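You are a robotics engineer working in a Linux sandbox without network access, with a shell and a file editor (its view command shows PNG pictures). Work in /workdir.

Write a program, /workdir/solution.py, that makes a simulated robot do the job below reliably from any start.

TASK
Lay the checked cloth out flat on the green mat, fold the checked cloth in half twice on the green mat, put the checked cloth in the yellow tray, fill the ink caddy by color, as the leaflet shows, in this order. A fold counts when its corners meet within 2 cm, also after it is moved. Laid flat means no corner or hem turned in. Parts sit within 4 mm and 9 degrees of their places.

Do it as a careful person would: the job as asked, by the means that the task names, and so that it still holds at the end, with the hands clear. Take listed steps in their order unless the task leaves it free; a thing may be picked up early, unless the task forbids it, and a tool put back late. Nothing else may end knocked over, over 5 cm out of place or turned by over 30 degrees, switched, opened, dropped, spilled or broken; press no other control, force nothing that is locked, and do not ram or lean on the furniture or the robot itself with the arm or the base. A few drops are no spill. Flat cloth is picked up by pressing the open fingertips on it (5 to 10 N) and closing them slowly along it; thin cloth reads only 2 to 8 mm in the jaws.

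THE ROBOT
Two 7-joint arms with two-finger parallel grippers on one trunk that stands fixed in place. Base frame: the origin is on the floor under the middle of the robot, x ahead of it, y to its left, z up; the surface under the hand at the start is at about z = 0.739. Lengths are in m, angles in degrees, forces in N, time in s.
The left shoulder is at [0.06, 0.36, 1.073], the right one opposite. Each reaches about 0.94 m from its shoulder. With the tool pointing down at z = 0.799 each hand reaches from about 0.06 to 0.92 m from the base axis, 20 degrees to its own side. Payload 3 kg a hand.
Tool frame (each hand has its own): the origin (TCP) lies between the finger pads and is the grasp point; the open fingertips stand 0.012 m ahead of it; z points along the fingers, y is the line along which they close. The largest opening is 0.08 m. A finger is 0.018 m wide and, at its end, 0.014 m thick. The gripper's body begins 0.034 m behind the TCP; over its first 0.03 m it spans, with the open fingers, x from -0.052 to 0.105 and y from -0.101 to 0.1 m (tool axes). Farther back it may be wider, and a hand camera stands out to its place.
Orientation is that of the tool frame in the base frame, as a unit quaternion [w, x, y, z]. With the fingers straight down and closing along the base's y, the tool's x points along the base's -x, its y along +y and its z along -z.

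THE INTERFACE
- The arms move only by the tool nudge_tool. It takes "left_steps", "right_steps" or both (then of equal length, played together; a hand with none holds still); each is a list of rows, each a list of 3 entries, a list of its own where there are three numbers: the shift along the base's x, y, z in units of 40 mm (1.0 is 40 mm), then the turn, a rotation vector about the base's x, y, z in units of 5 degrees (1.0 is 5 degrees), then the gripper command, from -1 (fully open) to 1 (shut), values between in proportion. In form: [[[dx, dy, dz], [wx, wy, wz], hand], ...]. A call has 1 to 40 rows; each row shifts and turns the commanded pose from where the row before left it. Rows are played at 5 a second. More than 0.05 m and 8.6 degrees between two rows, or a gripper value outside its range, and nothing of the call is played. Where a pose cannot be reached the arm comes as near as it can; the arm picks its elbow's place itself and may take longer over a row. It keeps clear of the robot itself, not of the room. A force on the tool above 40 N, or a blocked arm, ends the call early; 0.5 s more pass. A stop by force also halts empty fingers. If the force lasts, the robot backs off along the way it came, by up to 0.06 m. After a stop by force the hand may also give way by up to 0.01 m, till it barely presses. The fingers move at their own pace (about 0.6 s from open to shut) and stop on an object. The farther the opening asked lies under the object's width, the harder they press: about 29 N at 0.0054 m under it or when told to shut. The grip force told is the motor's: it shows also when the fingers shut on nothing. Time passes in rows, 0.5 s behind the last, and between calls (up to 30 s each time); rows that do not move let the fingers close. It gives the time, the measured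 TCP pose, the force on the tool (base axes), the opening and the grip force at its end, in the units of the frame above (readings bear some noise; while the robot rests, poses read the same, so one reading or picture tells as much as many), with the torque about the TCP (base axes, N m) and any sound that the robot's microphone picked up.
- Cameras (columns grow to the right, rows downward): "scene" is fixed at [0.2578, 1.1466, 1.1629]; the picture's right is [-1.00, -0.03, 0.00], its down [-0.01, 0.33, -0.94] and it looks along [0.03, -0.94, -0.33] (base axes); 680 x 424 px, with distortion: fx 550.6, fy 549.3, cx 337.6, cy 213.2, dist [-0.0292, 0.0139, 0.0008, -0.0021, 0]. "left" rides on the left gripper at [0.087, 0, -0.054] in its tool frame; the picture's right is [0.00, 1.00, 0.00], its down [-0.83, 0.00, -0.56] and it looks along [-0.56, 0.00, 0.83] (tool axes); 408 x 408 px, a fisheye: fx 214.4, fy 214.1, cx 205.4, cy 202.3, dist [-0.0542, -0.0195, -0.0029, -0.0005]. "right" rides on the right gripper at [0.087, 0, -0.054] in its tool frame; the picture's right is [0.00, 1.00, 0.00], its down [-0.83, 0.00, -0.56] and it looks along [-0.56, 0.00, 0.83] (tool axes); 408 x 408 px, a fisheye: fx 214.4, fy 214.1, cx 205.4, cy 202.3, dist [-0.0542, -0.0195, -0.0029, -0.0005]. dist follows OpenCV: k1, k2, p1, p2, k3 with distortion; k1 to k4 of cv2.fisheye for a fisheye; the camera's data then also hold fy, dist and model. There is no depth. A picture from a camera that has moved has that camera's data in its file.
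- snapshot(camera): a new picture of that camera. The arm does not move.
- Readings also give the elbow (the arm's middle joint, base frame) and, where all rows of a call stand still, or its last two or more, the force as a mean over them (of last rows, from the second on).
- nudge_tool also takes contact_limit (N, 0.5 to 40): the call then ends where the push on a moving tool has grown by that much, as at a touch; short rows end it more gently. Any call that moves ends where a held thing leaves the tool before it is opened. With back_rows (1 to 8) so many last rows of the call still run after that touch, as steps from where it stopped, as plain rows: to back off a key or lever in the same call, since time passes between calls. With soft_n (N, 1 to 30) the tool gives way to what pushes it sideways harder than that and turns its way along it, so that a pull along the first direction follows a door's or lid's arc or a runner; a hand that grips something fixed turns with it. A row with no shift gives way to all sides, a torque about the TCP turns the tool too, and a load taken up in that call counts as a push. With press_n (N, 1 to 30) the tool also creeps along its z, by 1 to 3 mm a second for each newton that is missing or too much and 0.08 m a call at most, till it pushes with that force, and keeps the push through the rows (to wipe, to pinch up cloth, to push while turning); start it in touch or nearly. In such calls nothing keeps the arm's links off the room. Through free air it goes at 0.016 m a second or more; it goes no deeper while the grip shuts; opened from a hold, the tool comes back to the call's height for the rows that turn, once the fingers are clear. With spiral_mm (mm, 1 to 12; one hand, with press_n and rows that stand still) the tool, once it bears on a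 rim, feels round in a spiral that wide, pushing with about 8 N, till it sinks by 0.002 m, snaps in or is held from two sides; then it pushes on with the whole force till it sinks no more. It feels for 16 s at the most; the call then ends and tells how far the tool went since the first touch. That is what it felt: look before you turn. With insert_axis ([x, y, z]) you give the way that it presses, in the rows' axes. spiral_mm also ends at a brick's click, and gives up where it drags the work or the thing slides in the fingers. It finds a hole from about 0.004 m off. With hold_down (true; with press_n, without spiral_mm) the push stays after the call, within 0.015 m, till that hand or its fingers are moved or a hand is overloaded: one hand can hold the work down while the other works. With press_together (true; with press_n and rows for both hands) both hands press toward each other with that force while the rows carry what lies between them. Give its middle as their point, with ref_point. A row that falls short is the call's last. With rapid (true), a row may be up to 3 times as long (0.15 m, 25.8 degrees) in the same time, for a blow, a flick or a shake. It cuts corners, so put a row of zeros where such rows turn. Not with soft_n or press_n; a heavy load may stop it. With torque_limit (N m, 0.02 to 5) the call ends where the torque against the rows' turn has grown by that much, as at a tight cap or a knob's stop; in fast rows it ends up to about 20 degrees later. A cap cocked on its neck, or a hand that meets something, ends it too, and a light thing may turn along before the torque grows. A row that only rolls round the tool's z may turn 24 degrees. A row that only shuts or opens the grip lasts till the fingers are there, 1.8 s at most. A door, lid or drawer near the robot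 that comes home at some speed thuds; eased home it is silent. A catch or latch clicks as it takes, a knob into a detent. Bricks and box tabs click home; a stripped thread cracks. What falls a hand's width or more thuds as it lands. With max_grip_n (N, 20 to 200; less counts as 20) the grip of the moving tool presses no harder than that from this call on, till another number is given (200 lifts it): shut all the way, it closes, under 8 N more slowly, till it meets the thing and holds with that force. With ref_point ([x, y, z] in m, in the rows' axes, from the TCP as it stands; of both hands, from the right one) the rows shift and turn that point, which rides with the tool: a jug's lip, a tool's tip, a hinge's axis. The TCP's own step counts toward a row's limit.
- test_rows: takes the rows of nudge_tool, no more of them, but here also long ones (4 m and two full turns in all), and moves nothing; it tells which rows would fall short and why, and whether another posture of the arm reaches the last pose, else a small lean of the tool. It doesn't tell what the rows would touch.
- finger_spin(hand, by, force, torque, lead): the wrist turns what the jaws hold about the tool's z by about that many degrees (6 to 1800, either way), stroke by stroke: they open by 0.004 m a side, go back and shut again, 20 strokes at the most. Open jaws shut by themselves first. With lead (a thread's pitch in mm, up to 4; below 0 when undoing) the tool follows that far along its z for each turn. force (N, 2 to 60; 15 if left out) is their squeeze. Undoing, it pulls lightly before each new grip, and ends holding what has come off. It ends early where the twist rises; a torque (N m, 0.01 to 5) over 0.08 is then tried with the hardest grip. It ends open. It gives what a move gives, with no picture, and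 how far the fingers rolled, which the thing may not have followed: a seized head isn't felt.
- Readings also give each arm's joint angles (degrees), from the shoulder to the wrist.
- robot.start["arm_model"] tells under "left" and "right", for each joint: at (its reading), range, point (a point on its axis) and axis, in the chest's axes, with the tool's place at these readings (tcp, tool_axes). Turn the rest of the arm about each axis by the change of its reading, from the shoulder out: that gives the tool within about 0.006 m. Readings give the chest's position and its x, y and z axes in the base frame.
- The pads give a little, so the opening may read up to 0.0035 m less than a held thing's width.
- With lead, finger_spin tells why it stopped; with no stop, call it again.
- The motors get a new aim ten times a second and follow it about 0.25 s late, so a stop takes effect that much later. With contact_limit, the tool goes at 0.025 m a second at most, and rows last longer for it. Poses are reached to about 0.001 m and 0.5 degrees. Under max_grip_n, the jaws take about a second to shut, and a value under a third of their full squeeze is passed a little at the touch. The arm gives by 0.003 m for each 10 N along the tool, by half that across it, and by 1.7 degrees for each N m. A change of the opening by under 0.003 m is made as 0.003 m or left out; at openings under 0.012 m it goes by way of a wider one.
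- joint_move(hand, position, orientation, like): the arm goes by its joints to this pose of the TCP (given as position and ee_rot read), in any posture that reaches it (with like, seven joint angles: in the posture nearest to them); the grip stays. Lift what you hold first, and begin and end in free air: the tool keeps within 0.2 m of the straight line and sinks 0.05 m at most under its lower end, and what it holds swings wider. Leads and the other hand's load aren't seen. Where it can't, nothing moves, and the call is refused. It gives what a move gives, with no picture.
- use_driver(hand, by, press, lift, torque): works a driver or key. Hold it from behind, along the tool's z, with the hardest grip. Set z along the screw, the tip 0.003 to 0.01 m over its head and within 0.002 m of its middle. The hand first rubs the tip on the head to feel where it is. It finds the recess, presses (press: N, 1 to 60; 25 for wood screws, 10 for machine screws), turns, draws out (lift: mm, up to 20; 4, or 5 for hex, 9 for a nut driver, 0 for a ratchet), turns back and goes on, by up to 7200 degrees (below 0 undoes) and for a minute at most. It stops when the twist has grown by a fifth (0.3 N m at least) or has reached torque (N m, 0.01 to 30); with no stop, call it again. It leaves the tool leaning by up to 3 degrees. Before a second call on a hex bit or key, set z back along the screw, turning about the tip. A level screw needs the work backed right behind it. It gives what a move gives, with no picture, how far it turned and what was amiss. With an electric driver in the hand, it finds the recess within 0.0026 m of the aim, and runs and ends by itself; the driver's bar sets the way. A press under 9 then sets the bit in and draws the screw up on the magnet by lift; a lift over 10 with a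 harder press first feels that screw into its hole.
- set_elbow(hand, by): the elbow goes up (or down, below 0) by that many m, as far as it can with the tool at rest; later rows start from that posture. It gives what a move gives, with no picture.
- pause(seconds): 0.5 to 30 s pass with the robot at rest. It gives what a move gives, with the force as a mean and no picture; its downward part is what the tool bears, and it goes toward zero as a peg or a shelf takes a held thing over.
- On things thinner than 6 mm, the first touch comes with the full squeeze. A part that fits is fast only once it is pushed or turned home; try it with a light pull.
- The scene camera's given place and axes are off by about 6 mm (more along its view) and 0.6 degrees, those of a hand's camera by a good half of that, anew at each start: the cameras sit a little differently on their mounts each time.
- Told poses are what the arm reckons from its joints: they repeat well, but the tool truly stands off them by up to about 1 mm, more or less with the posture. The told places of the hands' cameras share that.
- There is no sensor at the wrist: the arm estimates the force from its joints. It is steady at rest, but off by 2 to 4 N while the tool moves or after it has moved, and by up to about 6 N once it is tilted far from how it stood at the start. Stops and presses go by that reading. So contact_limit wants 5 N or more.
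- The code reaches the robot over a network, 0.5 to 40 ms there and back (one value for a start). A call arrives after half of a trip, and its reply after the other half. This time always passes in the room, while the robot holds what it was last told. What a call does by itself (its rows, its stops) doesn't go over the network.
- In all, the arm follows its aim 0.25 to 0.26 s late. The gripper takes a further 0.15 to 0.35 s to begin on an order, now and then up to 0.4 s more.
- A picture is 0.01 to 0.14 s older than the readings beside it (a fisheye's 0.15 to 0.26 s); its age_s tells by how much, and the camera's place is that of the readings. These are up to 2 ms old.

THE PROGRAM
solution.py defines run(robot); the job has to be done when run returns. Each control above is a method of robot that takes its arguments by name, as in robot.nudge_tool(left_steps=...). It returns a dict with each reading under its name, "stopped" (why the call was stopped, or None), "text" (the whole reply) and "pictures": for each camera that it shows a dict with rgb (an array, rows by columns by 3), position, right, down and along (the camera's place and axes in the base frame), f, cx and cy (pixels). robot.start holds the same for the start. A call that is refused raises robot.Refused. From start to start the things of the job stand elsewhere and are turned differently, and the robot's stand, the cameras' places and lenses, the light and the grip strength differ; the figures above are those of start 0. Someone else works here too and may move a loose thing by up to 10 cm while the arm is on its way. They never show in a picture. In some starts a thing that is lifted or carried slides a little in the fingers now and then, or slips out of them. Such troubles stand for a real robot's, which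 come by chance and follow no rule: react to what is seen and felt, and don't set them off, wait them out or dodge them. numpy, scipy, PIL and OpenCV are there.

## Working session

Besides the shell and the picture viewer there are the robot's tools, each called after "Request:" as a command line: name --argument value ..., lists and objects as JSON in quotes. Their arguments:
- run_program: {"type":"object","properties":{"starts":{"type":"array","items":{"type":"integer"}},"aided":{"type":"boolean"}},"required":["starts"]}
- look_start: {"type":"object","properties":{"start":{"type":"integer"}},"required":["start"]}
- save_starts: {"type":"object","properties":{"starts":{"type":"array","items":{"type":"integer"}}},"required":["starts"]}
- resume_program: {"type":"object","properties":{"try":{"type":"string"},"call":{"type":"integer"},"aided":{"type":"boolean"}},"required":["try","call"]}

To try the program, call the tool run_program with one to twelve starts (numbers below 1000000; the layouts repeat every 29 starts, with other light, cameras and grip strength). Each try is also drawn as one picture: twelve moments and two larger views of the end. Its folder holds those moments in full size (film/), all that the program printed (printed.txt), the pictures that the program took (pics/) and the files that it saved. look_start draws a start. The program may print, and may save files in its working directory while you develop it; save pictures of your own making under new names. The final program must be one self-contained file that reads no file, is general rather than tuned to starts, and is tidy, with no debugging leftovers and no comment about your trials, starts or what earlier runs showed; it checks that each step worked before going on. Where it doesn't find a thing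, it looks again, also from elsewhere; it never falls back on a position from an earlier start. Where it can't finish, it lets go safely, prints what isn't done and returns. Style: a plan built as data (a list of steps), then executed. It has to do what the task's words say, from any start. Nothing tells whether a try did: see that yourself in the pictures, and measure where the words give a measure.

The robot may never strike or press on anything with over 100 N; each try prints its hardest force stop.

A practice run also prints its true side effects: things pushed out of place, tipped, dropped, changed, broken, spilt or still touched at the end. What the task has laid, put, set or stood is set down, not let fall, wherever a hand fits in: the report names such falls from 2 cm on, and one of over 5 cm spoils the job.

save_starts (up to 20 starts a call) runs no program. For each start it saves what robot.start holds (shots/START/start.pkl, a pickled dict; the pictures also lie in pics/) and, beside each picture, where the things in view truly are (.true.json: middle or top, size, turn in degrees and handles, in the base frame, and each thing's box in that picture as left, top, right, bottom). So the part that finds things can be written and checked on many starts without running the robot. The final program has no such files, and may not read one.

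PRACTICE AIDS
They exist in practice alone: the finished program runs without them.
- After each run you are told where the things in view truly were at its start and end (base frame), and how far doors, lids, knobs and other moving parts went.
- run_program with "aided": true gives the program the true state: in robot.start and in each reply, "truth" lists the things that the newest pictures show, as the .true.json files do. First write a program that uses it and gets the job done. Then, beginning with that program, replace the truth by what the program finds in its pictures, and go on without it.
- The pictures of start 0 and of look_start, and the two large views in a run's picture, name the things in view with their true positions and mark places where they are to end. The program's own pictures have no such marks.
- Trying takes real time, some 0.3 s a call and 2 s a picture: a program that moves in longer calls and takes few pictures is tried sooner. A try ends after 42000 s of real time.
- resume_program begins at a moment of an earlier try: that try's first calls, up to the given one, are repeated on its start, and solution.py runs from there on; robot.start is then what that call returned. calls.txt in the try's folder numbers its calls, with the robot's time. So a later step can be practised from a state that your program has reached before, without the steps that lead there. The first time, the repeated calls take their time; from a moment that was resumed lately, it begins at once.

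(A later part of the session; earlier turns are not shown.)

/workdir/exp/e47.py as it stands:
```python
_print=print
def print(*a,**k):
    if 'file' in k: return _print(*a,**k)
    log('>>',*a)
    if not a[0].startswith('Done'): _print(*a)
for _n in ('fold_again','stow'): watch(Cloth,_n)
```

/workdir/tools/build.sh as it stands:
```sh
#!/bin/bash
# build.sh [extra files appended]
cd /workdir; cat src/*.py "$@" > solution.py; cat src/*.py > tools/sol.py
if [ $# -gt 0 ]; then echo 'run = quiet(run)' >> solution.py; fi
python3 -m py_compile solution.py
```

```bash
cd /workdir && cat src/80_caddy.py
```

```text
# ---------------------------------------------------------------- filling the caddy

def hand_clearance(pose, opening, points, floor):
    """How far the fingers and the gripper's body stay from the points, and the body from the floor."""
    x, y, z = pose.r.inv().apply(points - pose.p).T
    low, high = BODY_CORNERS.min(0), BODY_CORNERS.max(0)
    thickness = np.clip(FINGER_THICKNESS + 0.33 * (FINGERTIP - z), FINGER_THICKNESS, 0.027)
    fingers = np.maximum.reduce([np.abs(x) - 0.0105, np.abs(y) - opening / 2 - thickness, z - FINGERTIP + 0.008])
    body = np.maximum.reduce([low[0] - x, x - high[0], np.abs(y) - high[1], z - high[2]])
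    return min(fingers.min(), body.min(), pose.p[2] + pose.r.apply(BODY_CORNERS)[:, 2].min() - floor)


class Caddy:
    """Knows where the caddy and its parts are."""
    EXPECTED = ((0.1, -0.33), (0.02, -0.22), (0.02, -0.45), (0.1, 0.0), (-0.1, -0.33), (0.1, -0.55))
    SEARCH_ROUNDS = (((-0.07, 0.0), (-0.19, 0.075), (-0.19, -0.075)),
                     ((-0.2, -0.2), (-0.05, -0.17), (0.06, -0.08), (0.06, 0.08), (-0.05, 0.17), (-0.2, 0.2)),
                     ((-0.2, 0.33), (-0.03, 0.31), (-0.25, 0.0), (-0.03, -0.31), (-0.2, -0.33)))

    def __init__(self, table):
        self.table, self.arms = table, table.arms
        self.parts = [Part(kind, colour) for kind in KINDS for colour in range(len(COLOURS))]
        self.seated = []
        self.hand = self.rect = self.palette = None

    @property
    def top(self):
        return self.table.z + CADDY_HEIGHT

    def loose(self):
        return [part for part in self.parts if part not in self.seated]

    def others(self, part=None):
        return [other for other in self.parts if other is not part and other.pose]

    def seat_of(self, part):
        return Pose(at(self.rect.world(part.pocket), self.top - POCKET_DEPTH + part.kind.height / 2), turn(UP, self.rect.yaw))

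    def floor_at(self, xy):
        if any(part.kind.half_width(self.rect.local(xy) - part.pocket) < part.kind.width / 2 for part in self.loose()):
            return self.top - POCKET_DEPTH
        if self.rect.inset(xy) > 0:
            return self.top
        return self.table.mat_z if self.table.mat.inset(xy) > 0 else self.table.z

    def obstacles(self, part):
        """Points on the other parts, on the caddy and on a slope behind it, where the leaflet stands."""
        slope = Grid(Rect(np.array([0.2, 0.2]), np.array([0.2, 0.7]), 0.0), 0.015).xy.reshape(-1, 2)
        return np.concatenate([at(Grid(self.rect, 0.006).xy.reshape(-1, 2), self.top),
                               at(self.rect.world(slope), self.table.z + LEAFLET_SLOPE * (slope[:, 0] - 0.1)),
                               *(other.surface() for other in self.others(part))])

    def view(self):
        return View(self.arms.picture(self.hand), self.palette)

    def look_at(self, local, height=0.2):
        return View(self.table.look_at(self.hand, self.rect.world(local), height, self.table.mat.yaw), self.palette)

    def follow(self, view):
        """Corrects the caddy's place by a view; tells whether the caddy is still about where it was."""
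        rect, share = view.expect(WOOD, self.others()).fit_caddy(self.rect, self.top)
        if share < 0.3:
            return False
        self.rect = rect
        for part in self.seated:
            part.pose = self.seat_of(part)
        return True

    def find(self):
        table = self.table
        spots = ([self.rect.centre] if self.rect else []) + list(table.mat.world(self.EXPECTED))
        for spot in spots:
            hand = self.hand or table.nearer_hand(spot)
            picture = table.look_at(hand, spot, 0.22, table.mat.yaw)
            found = rough_caddy(table, picture)
            if found:
                self.hand, self.rect = hand, found[0]
                self.palette = found[1] if self.palette is None else self.palette
                if self.follow(View(picture, self.palette)):
                    return
        raise Trouble("the caddy is not to be seen")

    def fit_camera(self):
        """Turns the hand over the caddy, and corrects the camera's mount so that all its views agree."""
        arms, hand = self.arms, self.hand
        pictures, corners = [], []
        for swing, ahead, height in ((-55, 0.0, 0.1), (0, 0.09, 0.15), (0, 0.02, 0.1), (55, 0.0, 0.1), (120, 0.0, 0.11)):
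            yaw = self.rect.yaw - swing * SIDE[hand]
            pose = Pose(at(self.rect.centre + ahead * heading(yaw), self.table.z + height), facing(yaw))
            view = View(self.table.look_from(hand, pose), self.palette).expect(WOOD)
            z, rect, share = max(((z, *view.fit_caddy(self.rect, z)) for z in self.top + np.arange(-3, 4) * 0.0015),
                                 key=lambda fit: fit[2])
            if share > 0.3:
                pictures.append(view.picture)
                corners.append(view.picture.pixels(at(rect.world(self.rect.local(self.rect.corners()) * 0.6), z)))

        def misses(v):
            rect = Rect(self.rect.centre + v[:2] / 100, CADDY_SIZE * 0.6, self.rect.yaw + 3 * v[2])
            for picture in pictures:
                picture.remount(v[3:] * MOUNT_SPREAD)
            return np.r_[np.ravel([picture.pixels(at(rect.corners(), self.top)) for picture in pictures]) - np.ravel(corners), 0.8 * v]

        if len(pictures) >= 4:
            arms.mount[hand] = least_squares(misses, np.zeros(9), loss="soft_l1").x[3:] * MOUNT_SPREAD

    def candidates(self, views, colour):
        """The spots where a part of this colour may be."""
        spots = []
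        for xy in np.concatenate([view.blots(colour, self.table.z + 0.025) for view in views]):
            if self.table.mat.local(xy)[0] < 0.22 and all(np.linalg.norm(xy - spot) > 0.015 for spot in spots):
                spots.append(xy)
        return spots

    def identify(self, views, fallen, least_outline):
        """Gives each part whose place is unknown the pose that the views bear out best, if any."""
        for view in views:
            view.expect_bare(self.table, self.rect, self.others())
        offers = []
        for part in (part for part in self.parts if part.pose is None):
            turns = part.kind.standing() + (part.kind.fallen() if fallen else [])
            for xy in self.candidates(views, part.colour):
                near = sorted(views, key=lambda view: np.linalg.norm(view.picture.eye[:2] - xy))[:3]
                floors = {self.floor_at(xy + shift) for shift in 0.012 * heading(np.arange(0, 360, 90)).T}
                for floor in floors:
                    match = best_match(near, part, turns, xy, floor, 0.025 if fallen else 0.018, COARSE)
                    if match.paint > 0.1 and match.outline > 0.3:
                        offers.append((part, refined(near, part, match, floor, COARSE)))
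        for part, match in sorted(offers, key=lambda offer: -offer[1].paint - offer[1].outline):
            taken = any(np.linalg.norm((other.pose.p - match.pose.p)[:2]) < 0.021 for other in self.others())
            if part.pose is None and not taken and match.paint > 0.15 and match.outline > least_outline:
                part.pose = match.pose

    def find_parts(self):
        """Finds all parts that are not in their pockets: where they were last, then farther and farther about the caddy."""
        last_seen = []
        for part in self.loose():
            if part.pose and all(np.linalg.norm(self.rect.local(part.pose.p) - spot) > 0.07 for spot in last_seen):
                last_seen += list(self.rect.local(part.pose.p) + [[0.02, 0.045], [0.02, -0.045]])
            part.pose = None
        views = []
        for spots in filter(len, (last_seen, *self.SEARCH_ROUNDS)):
            views += [self.look_at(local) for local in spots]
            for fallen, least_outline in ((False, 0.48), (True, 0.55)):
                self.identify(views, fallen, least_outline)
                if all(part.pose for part in self.parts):
                    return
        self.inspect(self.seated + [part for part in self.parts if part.pose is None])
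        self.identify(views, fallen=True, least_outline=0.38)

    def confirm_loose(self, part):
        """Corrects the part's place by a close look; tells whether it is still there."""
        views = [self.view().expect_bare(self.table, self.rect, self.others(part))]
        floor = part.pose.p[2] - part.kind.rest_height(part.pose.r)
        match = best_match(views, part, [part.pose.r], part.pose.p[:2], floor, 0.005, COARSE)
        match = refined(views, part, match, floor, FINE)
        if match.score < 0.42:
            return False
        part.pose = match.pose
        return True

    def confirm_seated(self, part, views):
        seat = self.seat_of(part)
        for view in views:
            view.expect_bare(self.table, self.rect, self.others(part))
        match = best_match(views, part, [seat.r], seat.p[:2], self.top - POCKET_DEPTH, 0.0045, FINE)
        return match.outline + 0.15 * match.paint > (0.55 if part.kind.square else 0.3)

    def note_seated(self, part):
        """Counts the part as seated; tells whether a look from where the hand is bears that out."""
        self.seated.append(part)
        part.pose = self.seat_of(part)
        view = self.view()
        return self.follow(view) and self.confirm_seated(part, [view])

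    def inspect(self, parts):
        """Finds the caddy anew, and counts as seated those of the parts that are seen in their pockets."""
        self.find()
        views = [self.look_at((-0.07, aside), 0.18) for aside in (0.035, -0.035) if parts]
        self.seated = [part for part in parts if self.confirm_seated(part, views)]
        for part in self.seated:
            part.pose = self.seat_of(part)

    def take_stock(self):
        self.inspect(self.seated)
        if self.loose():
            self.find_parts()


@dataclass
class Transfer:
    """A way to move a part: the pose to take it in, and the hand's orientation as it is put down."""
    part: Part
    pick: Pose
    r: Rotation
    strain: float
    spot: np.ndarray = None


class Filler:
    """The step of the job that puts the parts into the caddy."""
    LEANS = (0, 7, -7, 14, -14, 21, -22, -30, -40, -50)
    HOVER = 0.1
    SLACK = 0.014

    def __init__(self, table):
        self.table, self.arms, self.caddy = table, table.arms, Caddy(table)
        self.transfer = None

    @property
    def hand(self):
        return self.caddy.hand

    def over(self, pose):
        return pose.raised(max(self.table.z + self.HOVER - pose.p[2], 0.055))

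    def grip_width(self, part):
        return part.kind.width if part.kind.square else part.kind.width_at(part.kind.grip)

    def strain(self, pose, opening, obstacles):
        """How awkward a pose is for the hand; infinite where it cannot be had."""
        clearance = hand_clearance(pose, opening, obstacles, self.table.z)
        if clearance < 0.0015 or self.arms.reserve(self.hand, pose, self.over(pose)) < 0.008:
            return np.inf
        return (max(1 - clearance / 0.012, 0) * 2 + np.hypot(*pose.r.apply(UP)[:2]) * 3
                + (wrap(pose.yaw - self.caddy.rect.yaw) / 150) ** 2)

    def picks(self, part):
        """The poses that the part can be taken in, each with its strain."""
        kind, obstacles = part.kind, self.caddy.obstacles(part)
        floor = part.pose.p[2] - kind.rest_height(part.pose.r)
        if kind.square:
            yaws = [angle_of(axis) + flip for axis in part.pose.r.as_matrix().T[:2] if abs(axis[2]) < 0.2 for flip in (90, 270)]
        else:
            yaws = self.caddy.rect.yaw + np.arange(0, 360, 15) if part.upright else angle_of(part.axis) + np.array([0, 180])
        poses = []
        for r in (facing(yaw, lean) for yaw, lean in product(yaws, self.LEANS)):
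            if kind.square and part.upright:
                poses.append(on_tips(part.pose.p, part.pose.p[2] + kind.grip - FINGERTIP, r))
            else:
                spot = part.pose.p + part.axis * (0.0 if kind.square else kind.grip)
                poses.append(Pose(at(spot, max(spot[2], on_tips(spot, floor + 0.002, r).p[2])), r))
        for higher in (0.0, 0.004, 0.008):
            options = [(pose.raised(higher), self.strain(pose.raised(higher), self.grip_width(part) + self.SLACK, obstacles))
                       for pose in poses]
            if any(strain < np.inf for _, strain in options) or kind.square:
                break
        return [(pose, strain) for pose, strain in options if strain < np.inf]

    def holding_pose(self, part, pick, r, xy, floor):
        """The hand's pose, turned to r, when the part taken at pick rests on the floor at xy."""
        swing = r * pick.r.inv()
        return Pose(at(xy, floor + part.kind.rest_height(swing * part.pose.r)) + swing.apply(pick.p - part.pose.p), r)

    def into_pocket(self, part):
        """The easiest transfer of the part straight into its pocket, or None."""
        caddy, obstacles, options = self.caddy, self.caddy.obstacles(part), []
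        for pick, strain in self.picks(part) if part.upright else ():
            for swing in (0, 90, -90, 180) if part.kind.square else (0, 20, -20, 45, -45):
                r = turn(UP, caddy.rect.yaw + swing - pick.yaw) * pick.r
                place = self.holding_pose(part, pick, r, caddy.rect.world(part.pocket), caddy.top - POCKET_DEPTH)
                options.append(Transfer(part, pick, r, strain + self.strain(place, self.grip_width(part) + 0.006, obstacles)))
        return min((option for option in options if option.strain < np.inf), key=lambda option: option.strain, default=None)

    def free_spot(self, part):
        """A spot of the mat with room about it, near the part and at an easy distance for the arm."""
        mat = self.table.mat
        spots = Grid(Rect(mat.centre, mat.size - [0.17, 0.1], mat.yaw), 0.02).xy.reshape(-1, 2)
        room = np.minimum(cKDTree(self.caddy.obstacles(part)[:, :2]).query(spots)[0], 0.14)
        return spots[np.argmin(np.abs(np.linalg.norm(spots - self.arms.shoulder[self.hand][:2], axis=1) - 0.52)
                               + 0.3 * np.linalg.norm(spots - part.pose.p[:2], axis=1) - 3 * room)]

    def onto_mat(self, part):
        """The easiest transfer of the part to the mat, or None. A fallen part is raised there, or laid ready for that."""
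        obstacles, spot, options = self.caddy.obstacles(part), self.free_spot(part), []
        bearing = self.arms.bearing(self.hand, spot)
        picks = sorted(self.picks(part), key=lambda option: option[1])
        for pick, strain in picks[:1] if part.upright else picks:
            for swing, lean in product((0, 60, -60, 120, 180), [None] if part.upright else range(-56, 31, 4)):
                yaw = bearing - swing * SIDE[self.hand]
                r = turn(UP, yaw - pick.yaw) * pick.r if lean is None else facing(yaw, lean)
                axis = (r * pick.r.inv()).apply(part.axis)
                tilt = np.degrees(np.arccos(np.clip(axis[2], -1, 1)))
                amiss = tilt if tilt < max(part.tilt - 65, 20) else 200 + abs(tilt - 90) + 60 * axis[:2] @ heading(bearing)
                place = self.holding_pose(part, pick, r, spot, self.table.mat_z)
                options.append(Transfer(part, pick, r, strain + amiss / 2 + self.strain(place, 0.05, obstacles), spot))
        return min((option for option in options if option.strain < np.inf), key=lambda option: option.strain, default=None)

    def next_transfer(self):
        """The next move: fallen parts are stood up, then the kinds go in in the leaflet's order, past what is in the way."""
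        loose = self.caddy.loose()
        known = [part for part in loose if part.pose]
        due = [part for part in known if part.kind is loose[0].kind]
        if not due:
            raise Trouble(f"the {loose[0].name} is not to be seen")
        distance = {part: np.linalg.norm(part.pose.p - due[0].pose.p) for part in known}
        in_the_way = sorted((part for part in known if 0 < distance[part] < 0.13), key=distance.get)
        for way, parts in ((self.onto_mat, [part for part in known if not part.upright]), (self.into_pocket, due),
                           (self.onto_mat, due), *((self.onto_mat, [part]) for part in in_the_way)):
            options = [option for option in map(way, parts) if option]
            if options:
                return min(options, key=lambda option: option.strain)
        raise Trouble(f"the fingers find no way to the {due[0].name}")

    def holds(self, part):
        return abs(self.arms.opening(self.hand) - self.grip_width(part)) < 0.0065

    def check_hold(self, part):
        if not self.holds(part):
            raise Trouble(f"the {part.name} is not in the fingers as it should be")

    def take(self, transfer):
        """Takes the part after a close look, and makes the transfer's pick the pose that it was taken in."""
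        arms, hand, part = self.arms, self.hand, transfer.part
        self.table.make_room(hand, part.pose.p)
        self.table.travel({hand: self.over(transfer.pick)}, self.grip_width(part) + self.SLACK, self.HOVER)
        seen = part.pose
        if not self.caddy.confirm_loose(part):
            raise Trouble(f"the {part.name} is no longer where it was")
        swing = turn(UP, (part.pose.r * seen.r.inv()).as_rotvec(degrees=True)[2])
        pick = transfer.pick.turned(swing, seen.p).shifted(at(part.pose.p - seen.p, 0))
        arms.move({hand: self.over(pick).raised(-0.01)}, 0.05, within=0.0015)
        if arms.touch_down(hand, pick, 7.0, 0.025):
            raise Trouble(f"the fingers met something beside the {part.name}")
        arms.set_opening([hand], 0.0)
        transfer.pick = arms.pose(hand)
        closing = transfer.pick.r.apply([0, 1, 0])
        part.pose = part.pose.shifted(closing * (closing @ (transfer.pick.p - part.pose.p)))
        self.check_hold(part)

    def carry(self, transfer, goal):
        """Takes the held part to the hand's goal, just high enough over what stands on the way, even if it has slid down."""
        arms, hand, part = self.arms, self.hand, transfer.part
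        start, obstacles = arms.pose(hand), self.caddy.obstacles(part)
        beside = cKDTree(np.linspace(start.p[:2], goal.p[:2], 40)).query(obstacles[:, :2])[0]
        hanging = transfer.pick.p[2] - part.pose.p[2] + (part.kind.height / 2 if part.upright else part.kind.radius)
        z = max(obstacles[beside < 0.032, 2].max(initial=self.table.mat_z) + hanging + 0.015,
                obstacles[beside < 0.05, 2].max(initial=self.table.mat_z) + FINGERTIP + 0.012, goal.p[2])
        self.table.make_room(hand, goal.p)
        arms.lift([hand], max(z - start.p[2], 0.0))
        self.table.travel({hand: goal}, clearance=z - self.table.z + (0.0 if self.holds(part) else 0.02), speed=0.15)

    def let_go(self, wider):
        arms, hand = self.arms, self.hand
        arms.set_opening([hand], arms.opening(hand) + wider)
        arms.move({hand: self.over(arms.pose(hand))}, 0.1)

    def set_down(self, transfer):
        """Sets the held part on the mat, where it settles on its foot if it is upright enough."""
        spot = self.free_spot(transfer.part) if transfer.spot is None else transfer.spot
        place = self.holding_pose(transfer.part, transfer.pick, transfer.r, spot, self.table.mat_z)
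        self.carry(transfer, place.raised(0.035))
        if self.arms.opening(self.hand) > 0.002:
            self.arms.touch_down(self.hand, place.raised(-0.003), 5.0)
            transfer.part.pose = transfer.part.pose.shifted(at(spot - transfer.part.pose.p[:2], 0))
        self.let_go(0.02)

    def insert(self, transfer):
        """Lowers the held part into its pocket, feeling for it if need be; tells whether it went in."""
        arms, hand, caddy, part = self.arms, self.hand, self.caddy, transfer.part
        yaw = caddy.rect.yaw

        def place():
            r = turn(UP, caddy.rect.yaw - yaw) * transfer.r
            return self.holding_pose(part, transfer.pick, r, caddy.rect.world(part.pocket), caddy.top - POCKET_DEPTH)

        def sunk():
            return arms.pose(hand).p[2] < place().p[2] + 0.0025

        self.carry(transfer, place().raised(POCKET_DEPTH + 0.035))
        if not caddy.follow(caddy.view()):
            caddy.find()
            self.carry(transfer, place().raised(POCKET_DEPTH + 0.035))
        self.check_hold(part)
        arms.move({hand: place().raised(POCKET_DEPTH + 0.018)}, 0.05, within=0.001)
        arms.touch_down(hand, place().raised(-0.001), 6.0)
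        if not sunk():
            self.check_hold(part)
            arms.play({hand: [(arms.pose(hand), 0.0)] * 3}, press_n=8, spiral_mm=6, insert_axis=[0, 0, -1])
        self.check_hold(part)
        return sunk()

    def move(self, transfer):
        """Does a transfer; tells whether the part went into its pocket."""
        self.transfer = transfer
        self.take(transfer)
        if transfer.spot is not None or not self.insert(transfer):
            self.set_down(transfer)
            return False
        self.let_go(0.007)
        return True

    def release(self):
        """Sets down on the mat the part that the fingers still hold, if any, and opens them."""
        if self.hand is None or self.arms.asked_opening[self.hand]:
            return
        lifted = self.arms.pose(self.hand).gap(self.transfer.pick)[0] > 0.005
        if lifted and self.arms.opening(self.hand) > 0.002:
            self.set_down(self.transfer)
        else:
            self.let_go(0.02)

    def fill(self):
        caddy = self.caddy
        self.release()
        if caddy.rect is None:
            caddy.find()
            caddy.fit_camera()
        caddy.take_stock()
        for _ in range(2 * len(caddy.parts)):
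            if not caddy.loose():
                return
            transfer = self.next_transfer()
            if not (self.move(transfer) and caddy.note_seated(transfer.part)):
                caddy.take_stock()

    def is_filled(self):
        self.caddy.inspect(self.caddy.seated)
        return not self.caddy.loose()
```

```bash
cd /workdir && cat exp/devp.py | cut -c1-330; cat exp/e53.py exp/e54.py | cut -c1-200; cat tools/lg.sh; sed -n 1,75p src/70_parts.py; grep -A60 "put the cloth in the tray" runs/119_start208/log.txt | cut -c1-170 | head -70
```

```text
# ---- parts hooks
def _tp(part):
    t = TRUTH.get(part.name.replace('refill', 'ink refill').replace('cube', 'ink cube'))
    return t
def _err(part):
    t = _tp(part)
    return (mm(part.pose.p - t['centre']) + (' tilt %d/%d' % (part.tilt, t['tilt']) if t['tilt'] + part.tilt > 3 else '')) if t and part.pose else '-' if part.pose else 'NONE'
def after(cls, name, f):
    g = getattr(cls, name)
    def _w(self, *a, **k):
        r = g(self, *a, **k); f(self, r, *a); return r
    setattr(cls, name, _w)
_LM = [None]
_bm = best_match
def best_match(*a):
    _LM[0] = _bm(*a); return _LM[0]
_SH = [0]
after(View, 'fit_caddy', lambda s, r, *a: _SH.__setitem__(0, r[1]))
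after(Caddy, 'fit_camera', lambda s, r: log('mount', (s.arms.mount[s.hand] * 1000).round(1)))
after(Caddy, 'find', lambda s, r: log('%.0f c%d caddy' % (s.arms.state['clock'], _CALLS[0]), mm(s.table.mat.local(s.rect.centre)), '%.2f' % _SH[0]))
after(Caddy, 'find_parts', lambda s, r: log('%.0f c%d #%d parts' % (s.arms.state['clock'], _CALLS[0], _N[0]), *[_err(p) for p in s.loose()]))
after(Caddy, 'confirm_loose', lambda s, r, p: log('%.0f c%d #%d' % (s.arms.state['clock'], _CALLS[0], _N[0]), p.name, r, _err(p), '%.2f %.2f' % (_LM[0].paint, _LM[0].outline), 'yaw %.0f lean %.0f' % (s.arms.pose(s.hand).yaw, np.degrees(np.arcsin(-s.arms.pose(s.hand).r.apply([1, 0, 0])[2])))))
after(Caddy, 'confirm_seated', lambda s, r, p, v: log('    seated', p.name, r, mm((_LM[0].pose.p - s.seat_of(p).p)[:2]), '%.2f' % _LM[0].outline, 'cad %.2f' % _SH[0]))
after(Filler, 'set_down', lambda s, r, *a: log('    set down'))
def run(robot):
    a=Arms(robot);t=Table(a);t.survey();c=Cloth(t)
    c.square_up(c.look_at_mat());hrep(t,'squared')
    c.fold_once();c.fold_again();c.stow()
_mp=make_plan
def make_plan(r):
    p=_mp(r)
    for s in p[1:5]: s.attempts=2
    return p
#!/bin/bash
cd /workdir; for d in runs/$1*; do echo == $d; grep -v ^survey $d/log.txt | grep -E "${2:-.}" | cut -c1-170; done


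# ---------------------------------------------------------------- seeing the caddy and its parts

COLOURS = ("pink", "yellow", "blue")
WHITE, WOOD, GREEN, DARK, OWN, AIR = range(3, 9)
USUAL_PAINTS = np.array([[200, 125, 150], [180, 150, 30], [40, 60, 130], [160, 160, 160], [135, 100, 68],
                         [55, 110, 75]], np.float32)
CADDY_SIZE = np.array([0.158, 0.17])
CADDY_HEIGHT = 0.022
POCKET_DEPTH = 0.009
COLUMNS = (0.054, 0.0, -0.054)
BAR_ROWS = (0.0305, -0.0225)
BAR_SIZE = np.array([0.008, 0.032])
FINE, COARSE = 0.0005, 0.0012


class Kind:
    """A part's shape about its middle. The profile runs from the foot up: height, half width, paint up to there."""

    def __init__(self, name, row, grip, profile, square=False):
        self.name, self.row, self.square = name, row, square
        levels, self.halves, paints = np.array(profile).T
        self.height, self.width = levels[-1], 2 * self.halves.max()
        self.levels, self.grip, self.paints = levels - self.height / 2, grip - self.height / 2, paints.astype(int)
        around = heading(np.arange(0, 360, 22.5)).T
        around /= self.half_width(around)[:, None]
        self.surface = np.concatenate([at(around * self.width_at(level) / 2, level)
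                                       for level in np.linspace(self.levels[0], self.levels[-1], 8)])
        self.radius = np.linalg.norm(self.surface, axis=1).max()

    def width_at(self, level):
        return 2 * np.interp(level, self.levels, self.halves, 0, 0)

    def half_width(self, local):
        x, y = local[..., 0], local[..., 1]
        return np.maximum(np.abs(x), np.abs(y)) if self.square else np.hypot(x, y)

    def contains(self, local):
        return self.half_width(local) < self.width_at(local[..., 2]) / 2

    def paint_at(self, local):
        paints = self.paints[np.clip(np.searchsorted(self.levels, local[..., 2]), 0, len(self.levels) - 1)]
        if self.square:
            paints[(local[..., 2] > 0) & (np.abs(np.hypot(local[..., 0], local[..., 1]) - 0.0068) < 0.002)] = WHITE
        return np.where(self.contains(local), paints, AIR)

    def rest_height(self, r):
        return -r.apply(self.surface)[:, 2].min()

    def standing(self):
        return [turn(UP, yaw) for yaw in range(0, 90 if self.square else 1, 15)]

    def fallen(self):
        tilts = {90: 360, 180: 90} if self.square else {62: 360, 92: 360}
        return [turn(UP, yaw) * turn([0, 1, 0], tilt) for tilt, period in tilts.items() for yaw in range(0, period, 20)]


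REFILL = Kind("refill", row=0.054, grip=0.029, profile=[
    (0, 0.011, OWN), (0.011, 0.011, OWN), (0.026, 0.011, WHITE), (0.0335, 0.011, OWN), (0.039, 0.007, OWN),
    (0.0495, 0.007, WHITE), (0.060, 0.0025, WHITE)])
DAUBER = Kind("dauber", row=0.004, grip=0.038, profile=[
    (0, 0.014, OWN), (0.0065, 0.014, OWN), (0.0115, 0.014, WOOD), (0.019, 0.0085, WOOD), (0.0335, 0.011, OWN),
    (0.045, 0.011, OWN), (0.052, 0.006, OWN)])
CUBE = Kind("cube", row=-0.051, grip=0.0245, square=True, profile=[
    (0, 0.016, DARK), (0.007, 0.0165, DARK), (0.018, 0.0165, OWN), (0.021, 0.015, OWN)])
KINDS = (REFILL, DAUBER, CUBE)


@dataclass(eq=False)
class Part:
    """The pose is that of the part's middle; None while its place is unknown."""
    kind: Kind
    colour: int
    pose: Pose = None
>> Done: put the cloth in the tray
326 c189 caddy [97,-324] 0.60
mount [-3.3 -1.7  8.8 -2.1 -2.6  1.6]
355 c204 caddy [98,-325] 0.60
361 c210 #57 parts [1,0,0] [0,0,0] [0,1,0] [0,0,0] [1,0,0] [0,-1,0] [0,0,0] [0,1,0] [0,1,0]
367 c212 #58 pink refill True [1,0,0] 0.78 0.66 yaw -6 lean 0
    seated pink refill True [1,1] 0.46 cad 0.68
386 c225 #61 yellow refill True [1,-1,0] 0.51 0.65 yaw -81 lean -50
    set down
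410 c237 caddy [98,-325] 0.60
    seated pink refill True [1,1] 0.51 cad 0.60
436 c264 #74 parts [2,0,0] [0,1,0] [0,0,0] [1,0,0] [0,0,0] [0,0,0] [1,0,0] [0,0,0]
444 c266 #75 yellow refill True [1,0,0] 0.60 0.66 yaw -6 lean 0
   !! 452.6 travel.move.glide stopped in row 6 (right hand): the held thing left the tool; the commanded pose is now the measured one
>> Trouble: the yellow refill is not in the fingers
460 c277 caddy [98,-326] 0.62
    seated pink refill True [3,2] 0.50 cad 0.62
467 c285 caddy [99,-324] 0.64
    seated pink refill True [0,1] 0.50 cad 0.64
489 c311 #91 parts [1,0,0] [0,1,0] [1,0,0] [1,0,0] [0,0,0] [1,0,0] [0,1,0] [0,0,0]
497 c313 #92 yellow refill True [2,0,0] 0.69 0.67 yaw -21 lean -0
    seated yellow refill True [0,1] 0.54 cad 0.68
518 c327 #95 blue refill True [1,0,0] 0.27 0.62 yaw 84 lean -50
    set down
538 c338 caddy [98,-325] 0.62
    seated pink refill True [1,1] 0.50 cad 0.62
    seated yellow refill True [0,1] 0.59 cad 0.62
557 c360 #106 parts [2,1,0] [1,0,0] [1,0,0] [0,0,0] [0,0,0] [1,1,0] [0,0,0]
564 c362 #107 blue refill True [1,0,0] 0.38 0.66 yaw -7 lean 0
>> Trouble: the blue refill is not in the fingers
>> Trouble: the blue refill is not in the fingers
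587 c377 caddy [98,-325] 0.60
    seated pink refill True [2,2] 0.38 cad 0.60
    seated yellow refill True [-1,4] 0.41 cad 0.60
594 c385 caddy [98,-326] 0.61
    seated pink refill True [2,3] 0.37 cad 0.61
    seated yellow refill False [-2,4] 0.35 cad 0.61
   !! 679.2 travel.move.glide stopped in row 6 (right hand): the held thing left the tool; the commanded pose is now the measured one
760 c441 caddy [98,-325] 0.59
    seated pink refill True [1,1] 0.46 cad 0.59
    seated yellow refill True [1,-1] 0.53 cad 0.59
    seated blue refill False [-2,1] 0.24 cad 0.59
765 c447 #140 parts NONE [1,0,0] [0,1,0] [0,-1,0] [0,1,0] [0,1,0] [-1,1,0]
>> Trouble: the blue refill is not to be seen
799 c451 caddy [98,-325] 0.61
    seated pink refill True [1,1] 0.51 cad 0.61
    seated yellow refill True [1,-1] 0.59 cad 0.61
806 c459 caddy [98,-325] 0.62
    seated pink refill True [2,1] 0.48 cad 0.62
    seated yellow refill True [1,0] 0.59 cad 0.62
820 c477 #152 parts [-1,-1,0] tilt 90/90 [1,0,0] [1,0,0] [0,0,0] [0,0,0] [1,1,0] [1,0,0]
829 c479 #153 blue refill True [0,0,0] tilt 90/90 0.53 0.66 yaw -8 lean 14
    set down
851 c490 caddy [98,-325] 0.60
    seated pink refill True [1,1] 0.50 cad 0.60
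    seated yellow refill True [1,0] 0.59 cad 0.60
869 c512 #164 parts [2,1,0] [1,0,0] [0,0,0] [0,-1,0] [1,0,0] [1,1,0] [0,0,0]
876 c514 #165 blue refill True [1,1,0] 0.42 0.65 yaw -6 lean 0
    seated blue refill True [1,0] 0.63 cad 0.65
899 c528 #168 pink dauber True [0,1,0] 0.91 0.67 yaw 113 lean 7
    seated pink dauber True [3,-1] 0.47 cad 0.60
```

```bash
cd /workdir && cat > exp/e72.py <<'E'
_mp=make_plan
def make_plan(r):
    p=_mp(r)
    return [p[0],p[5],p[6]]
E
tools/build.sh exp/dev.py exp/devc.py exp/devp.py exp/e47.py exp/e72.py
```

```text
(no output)
```

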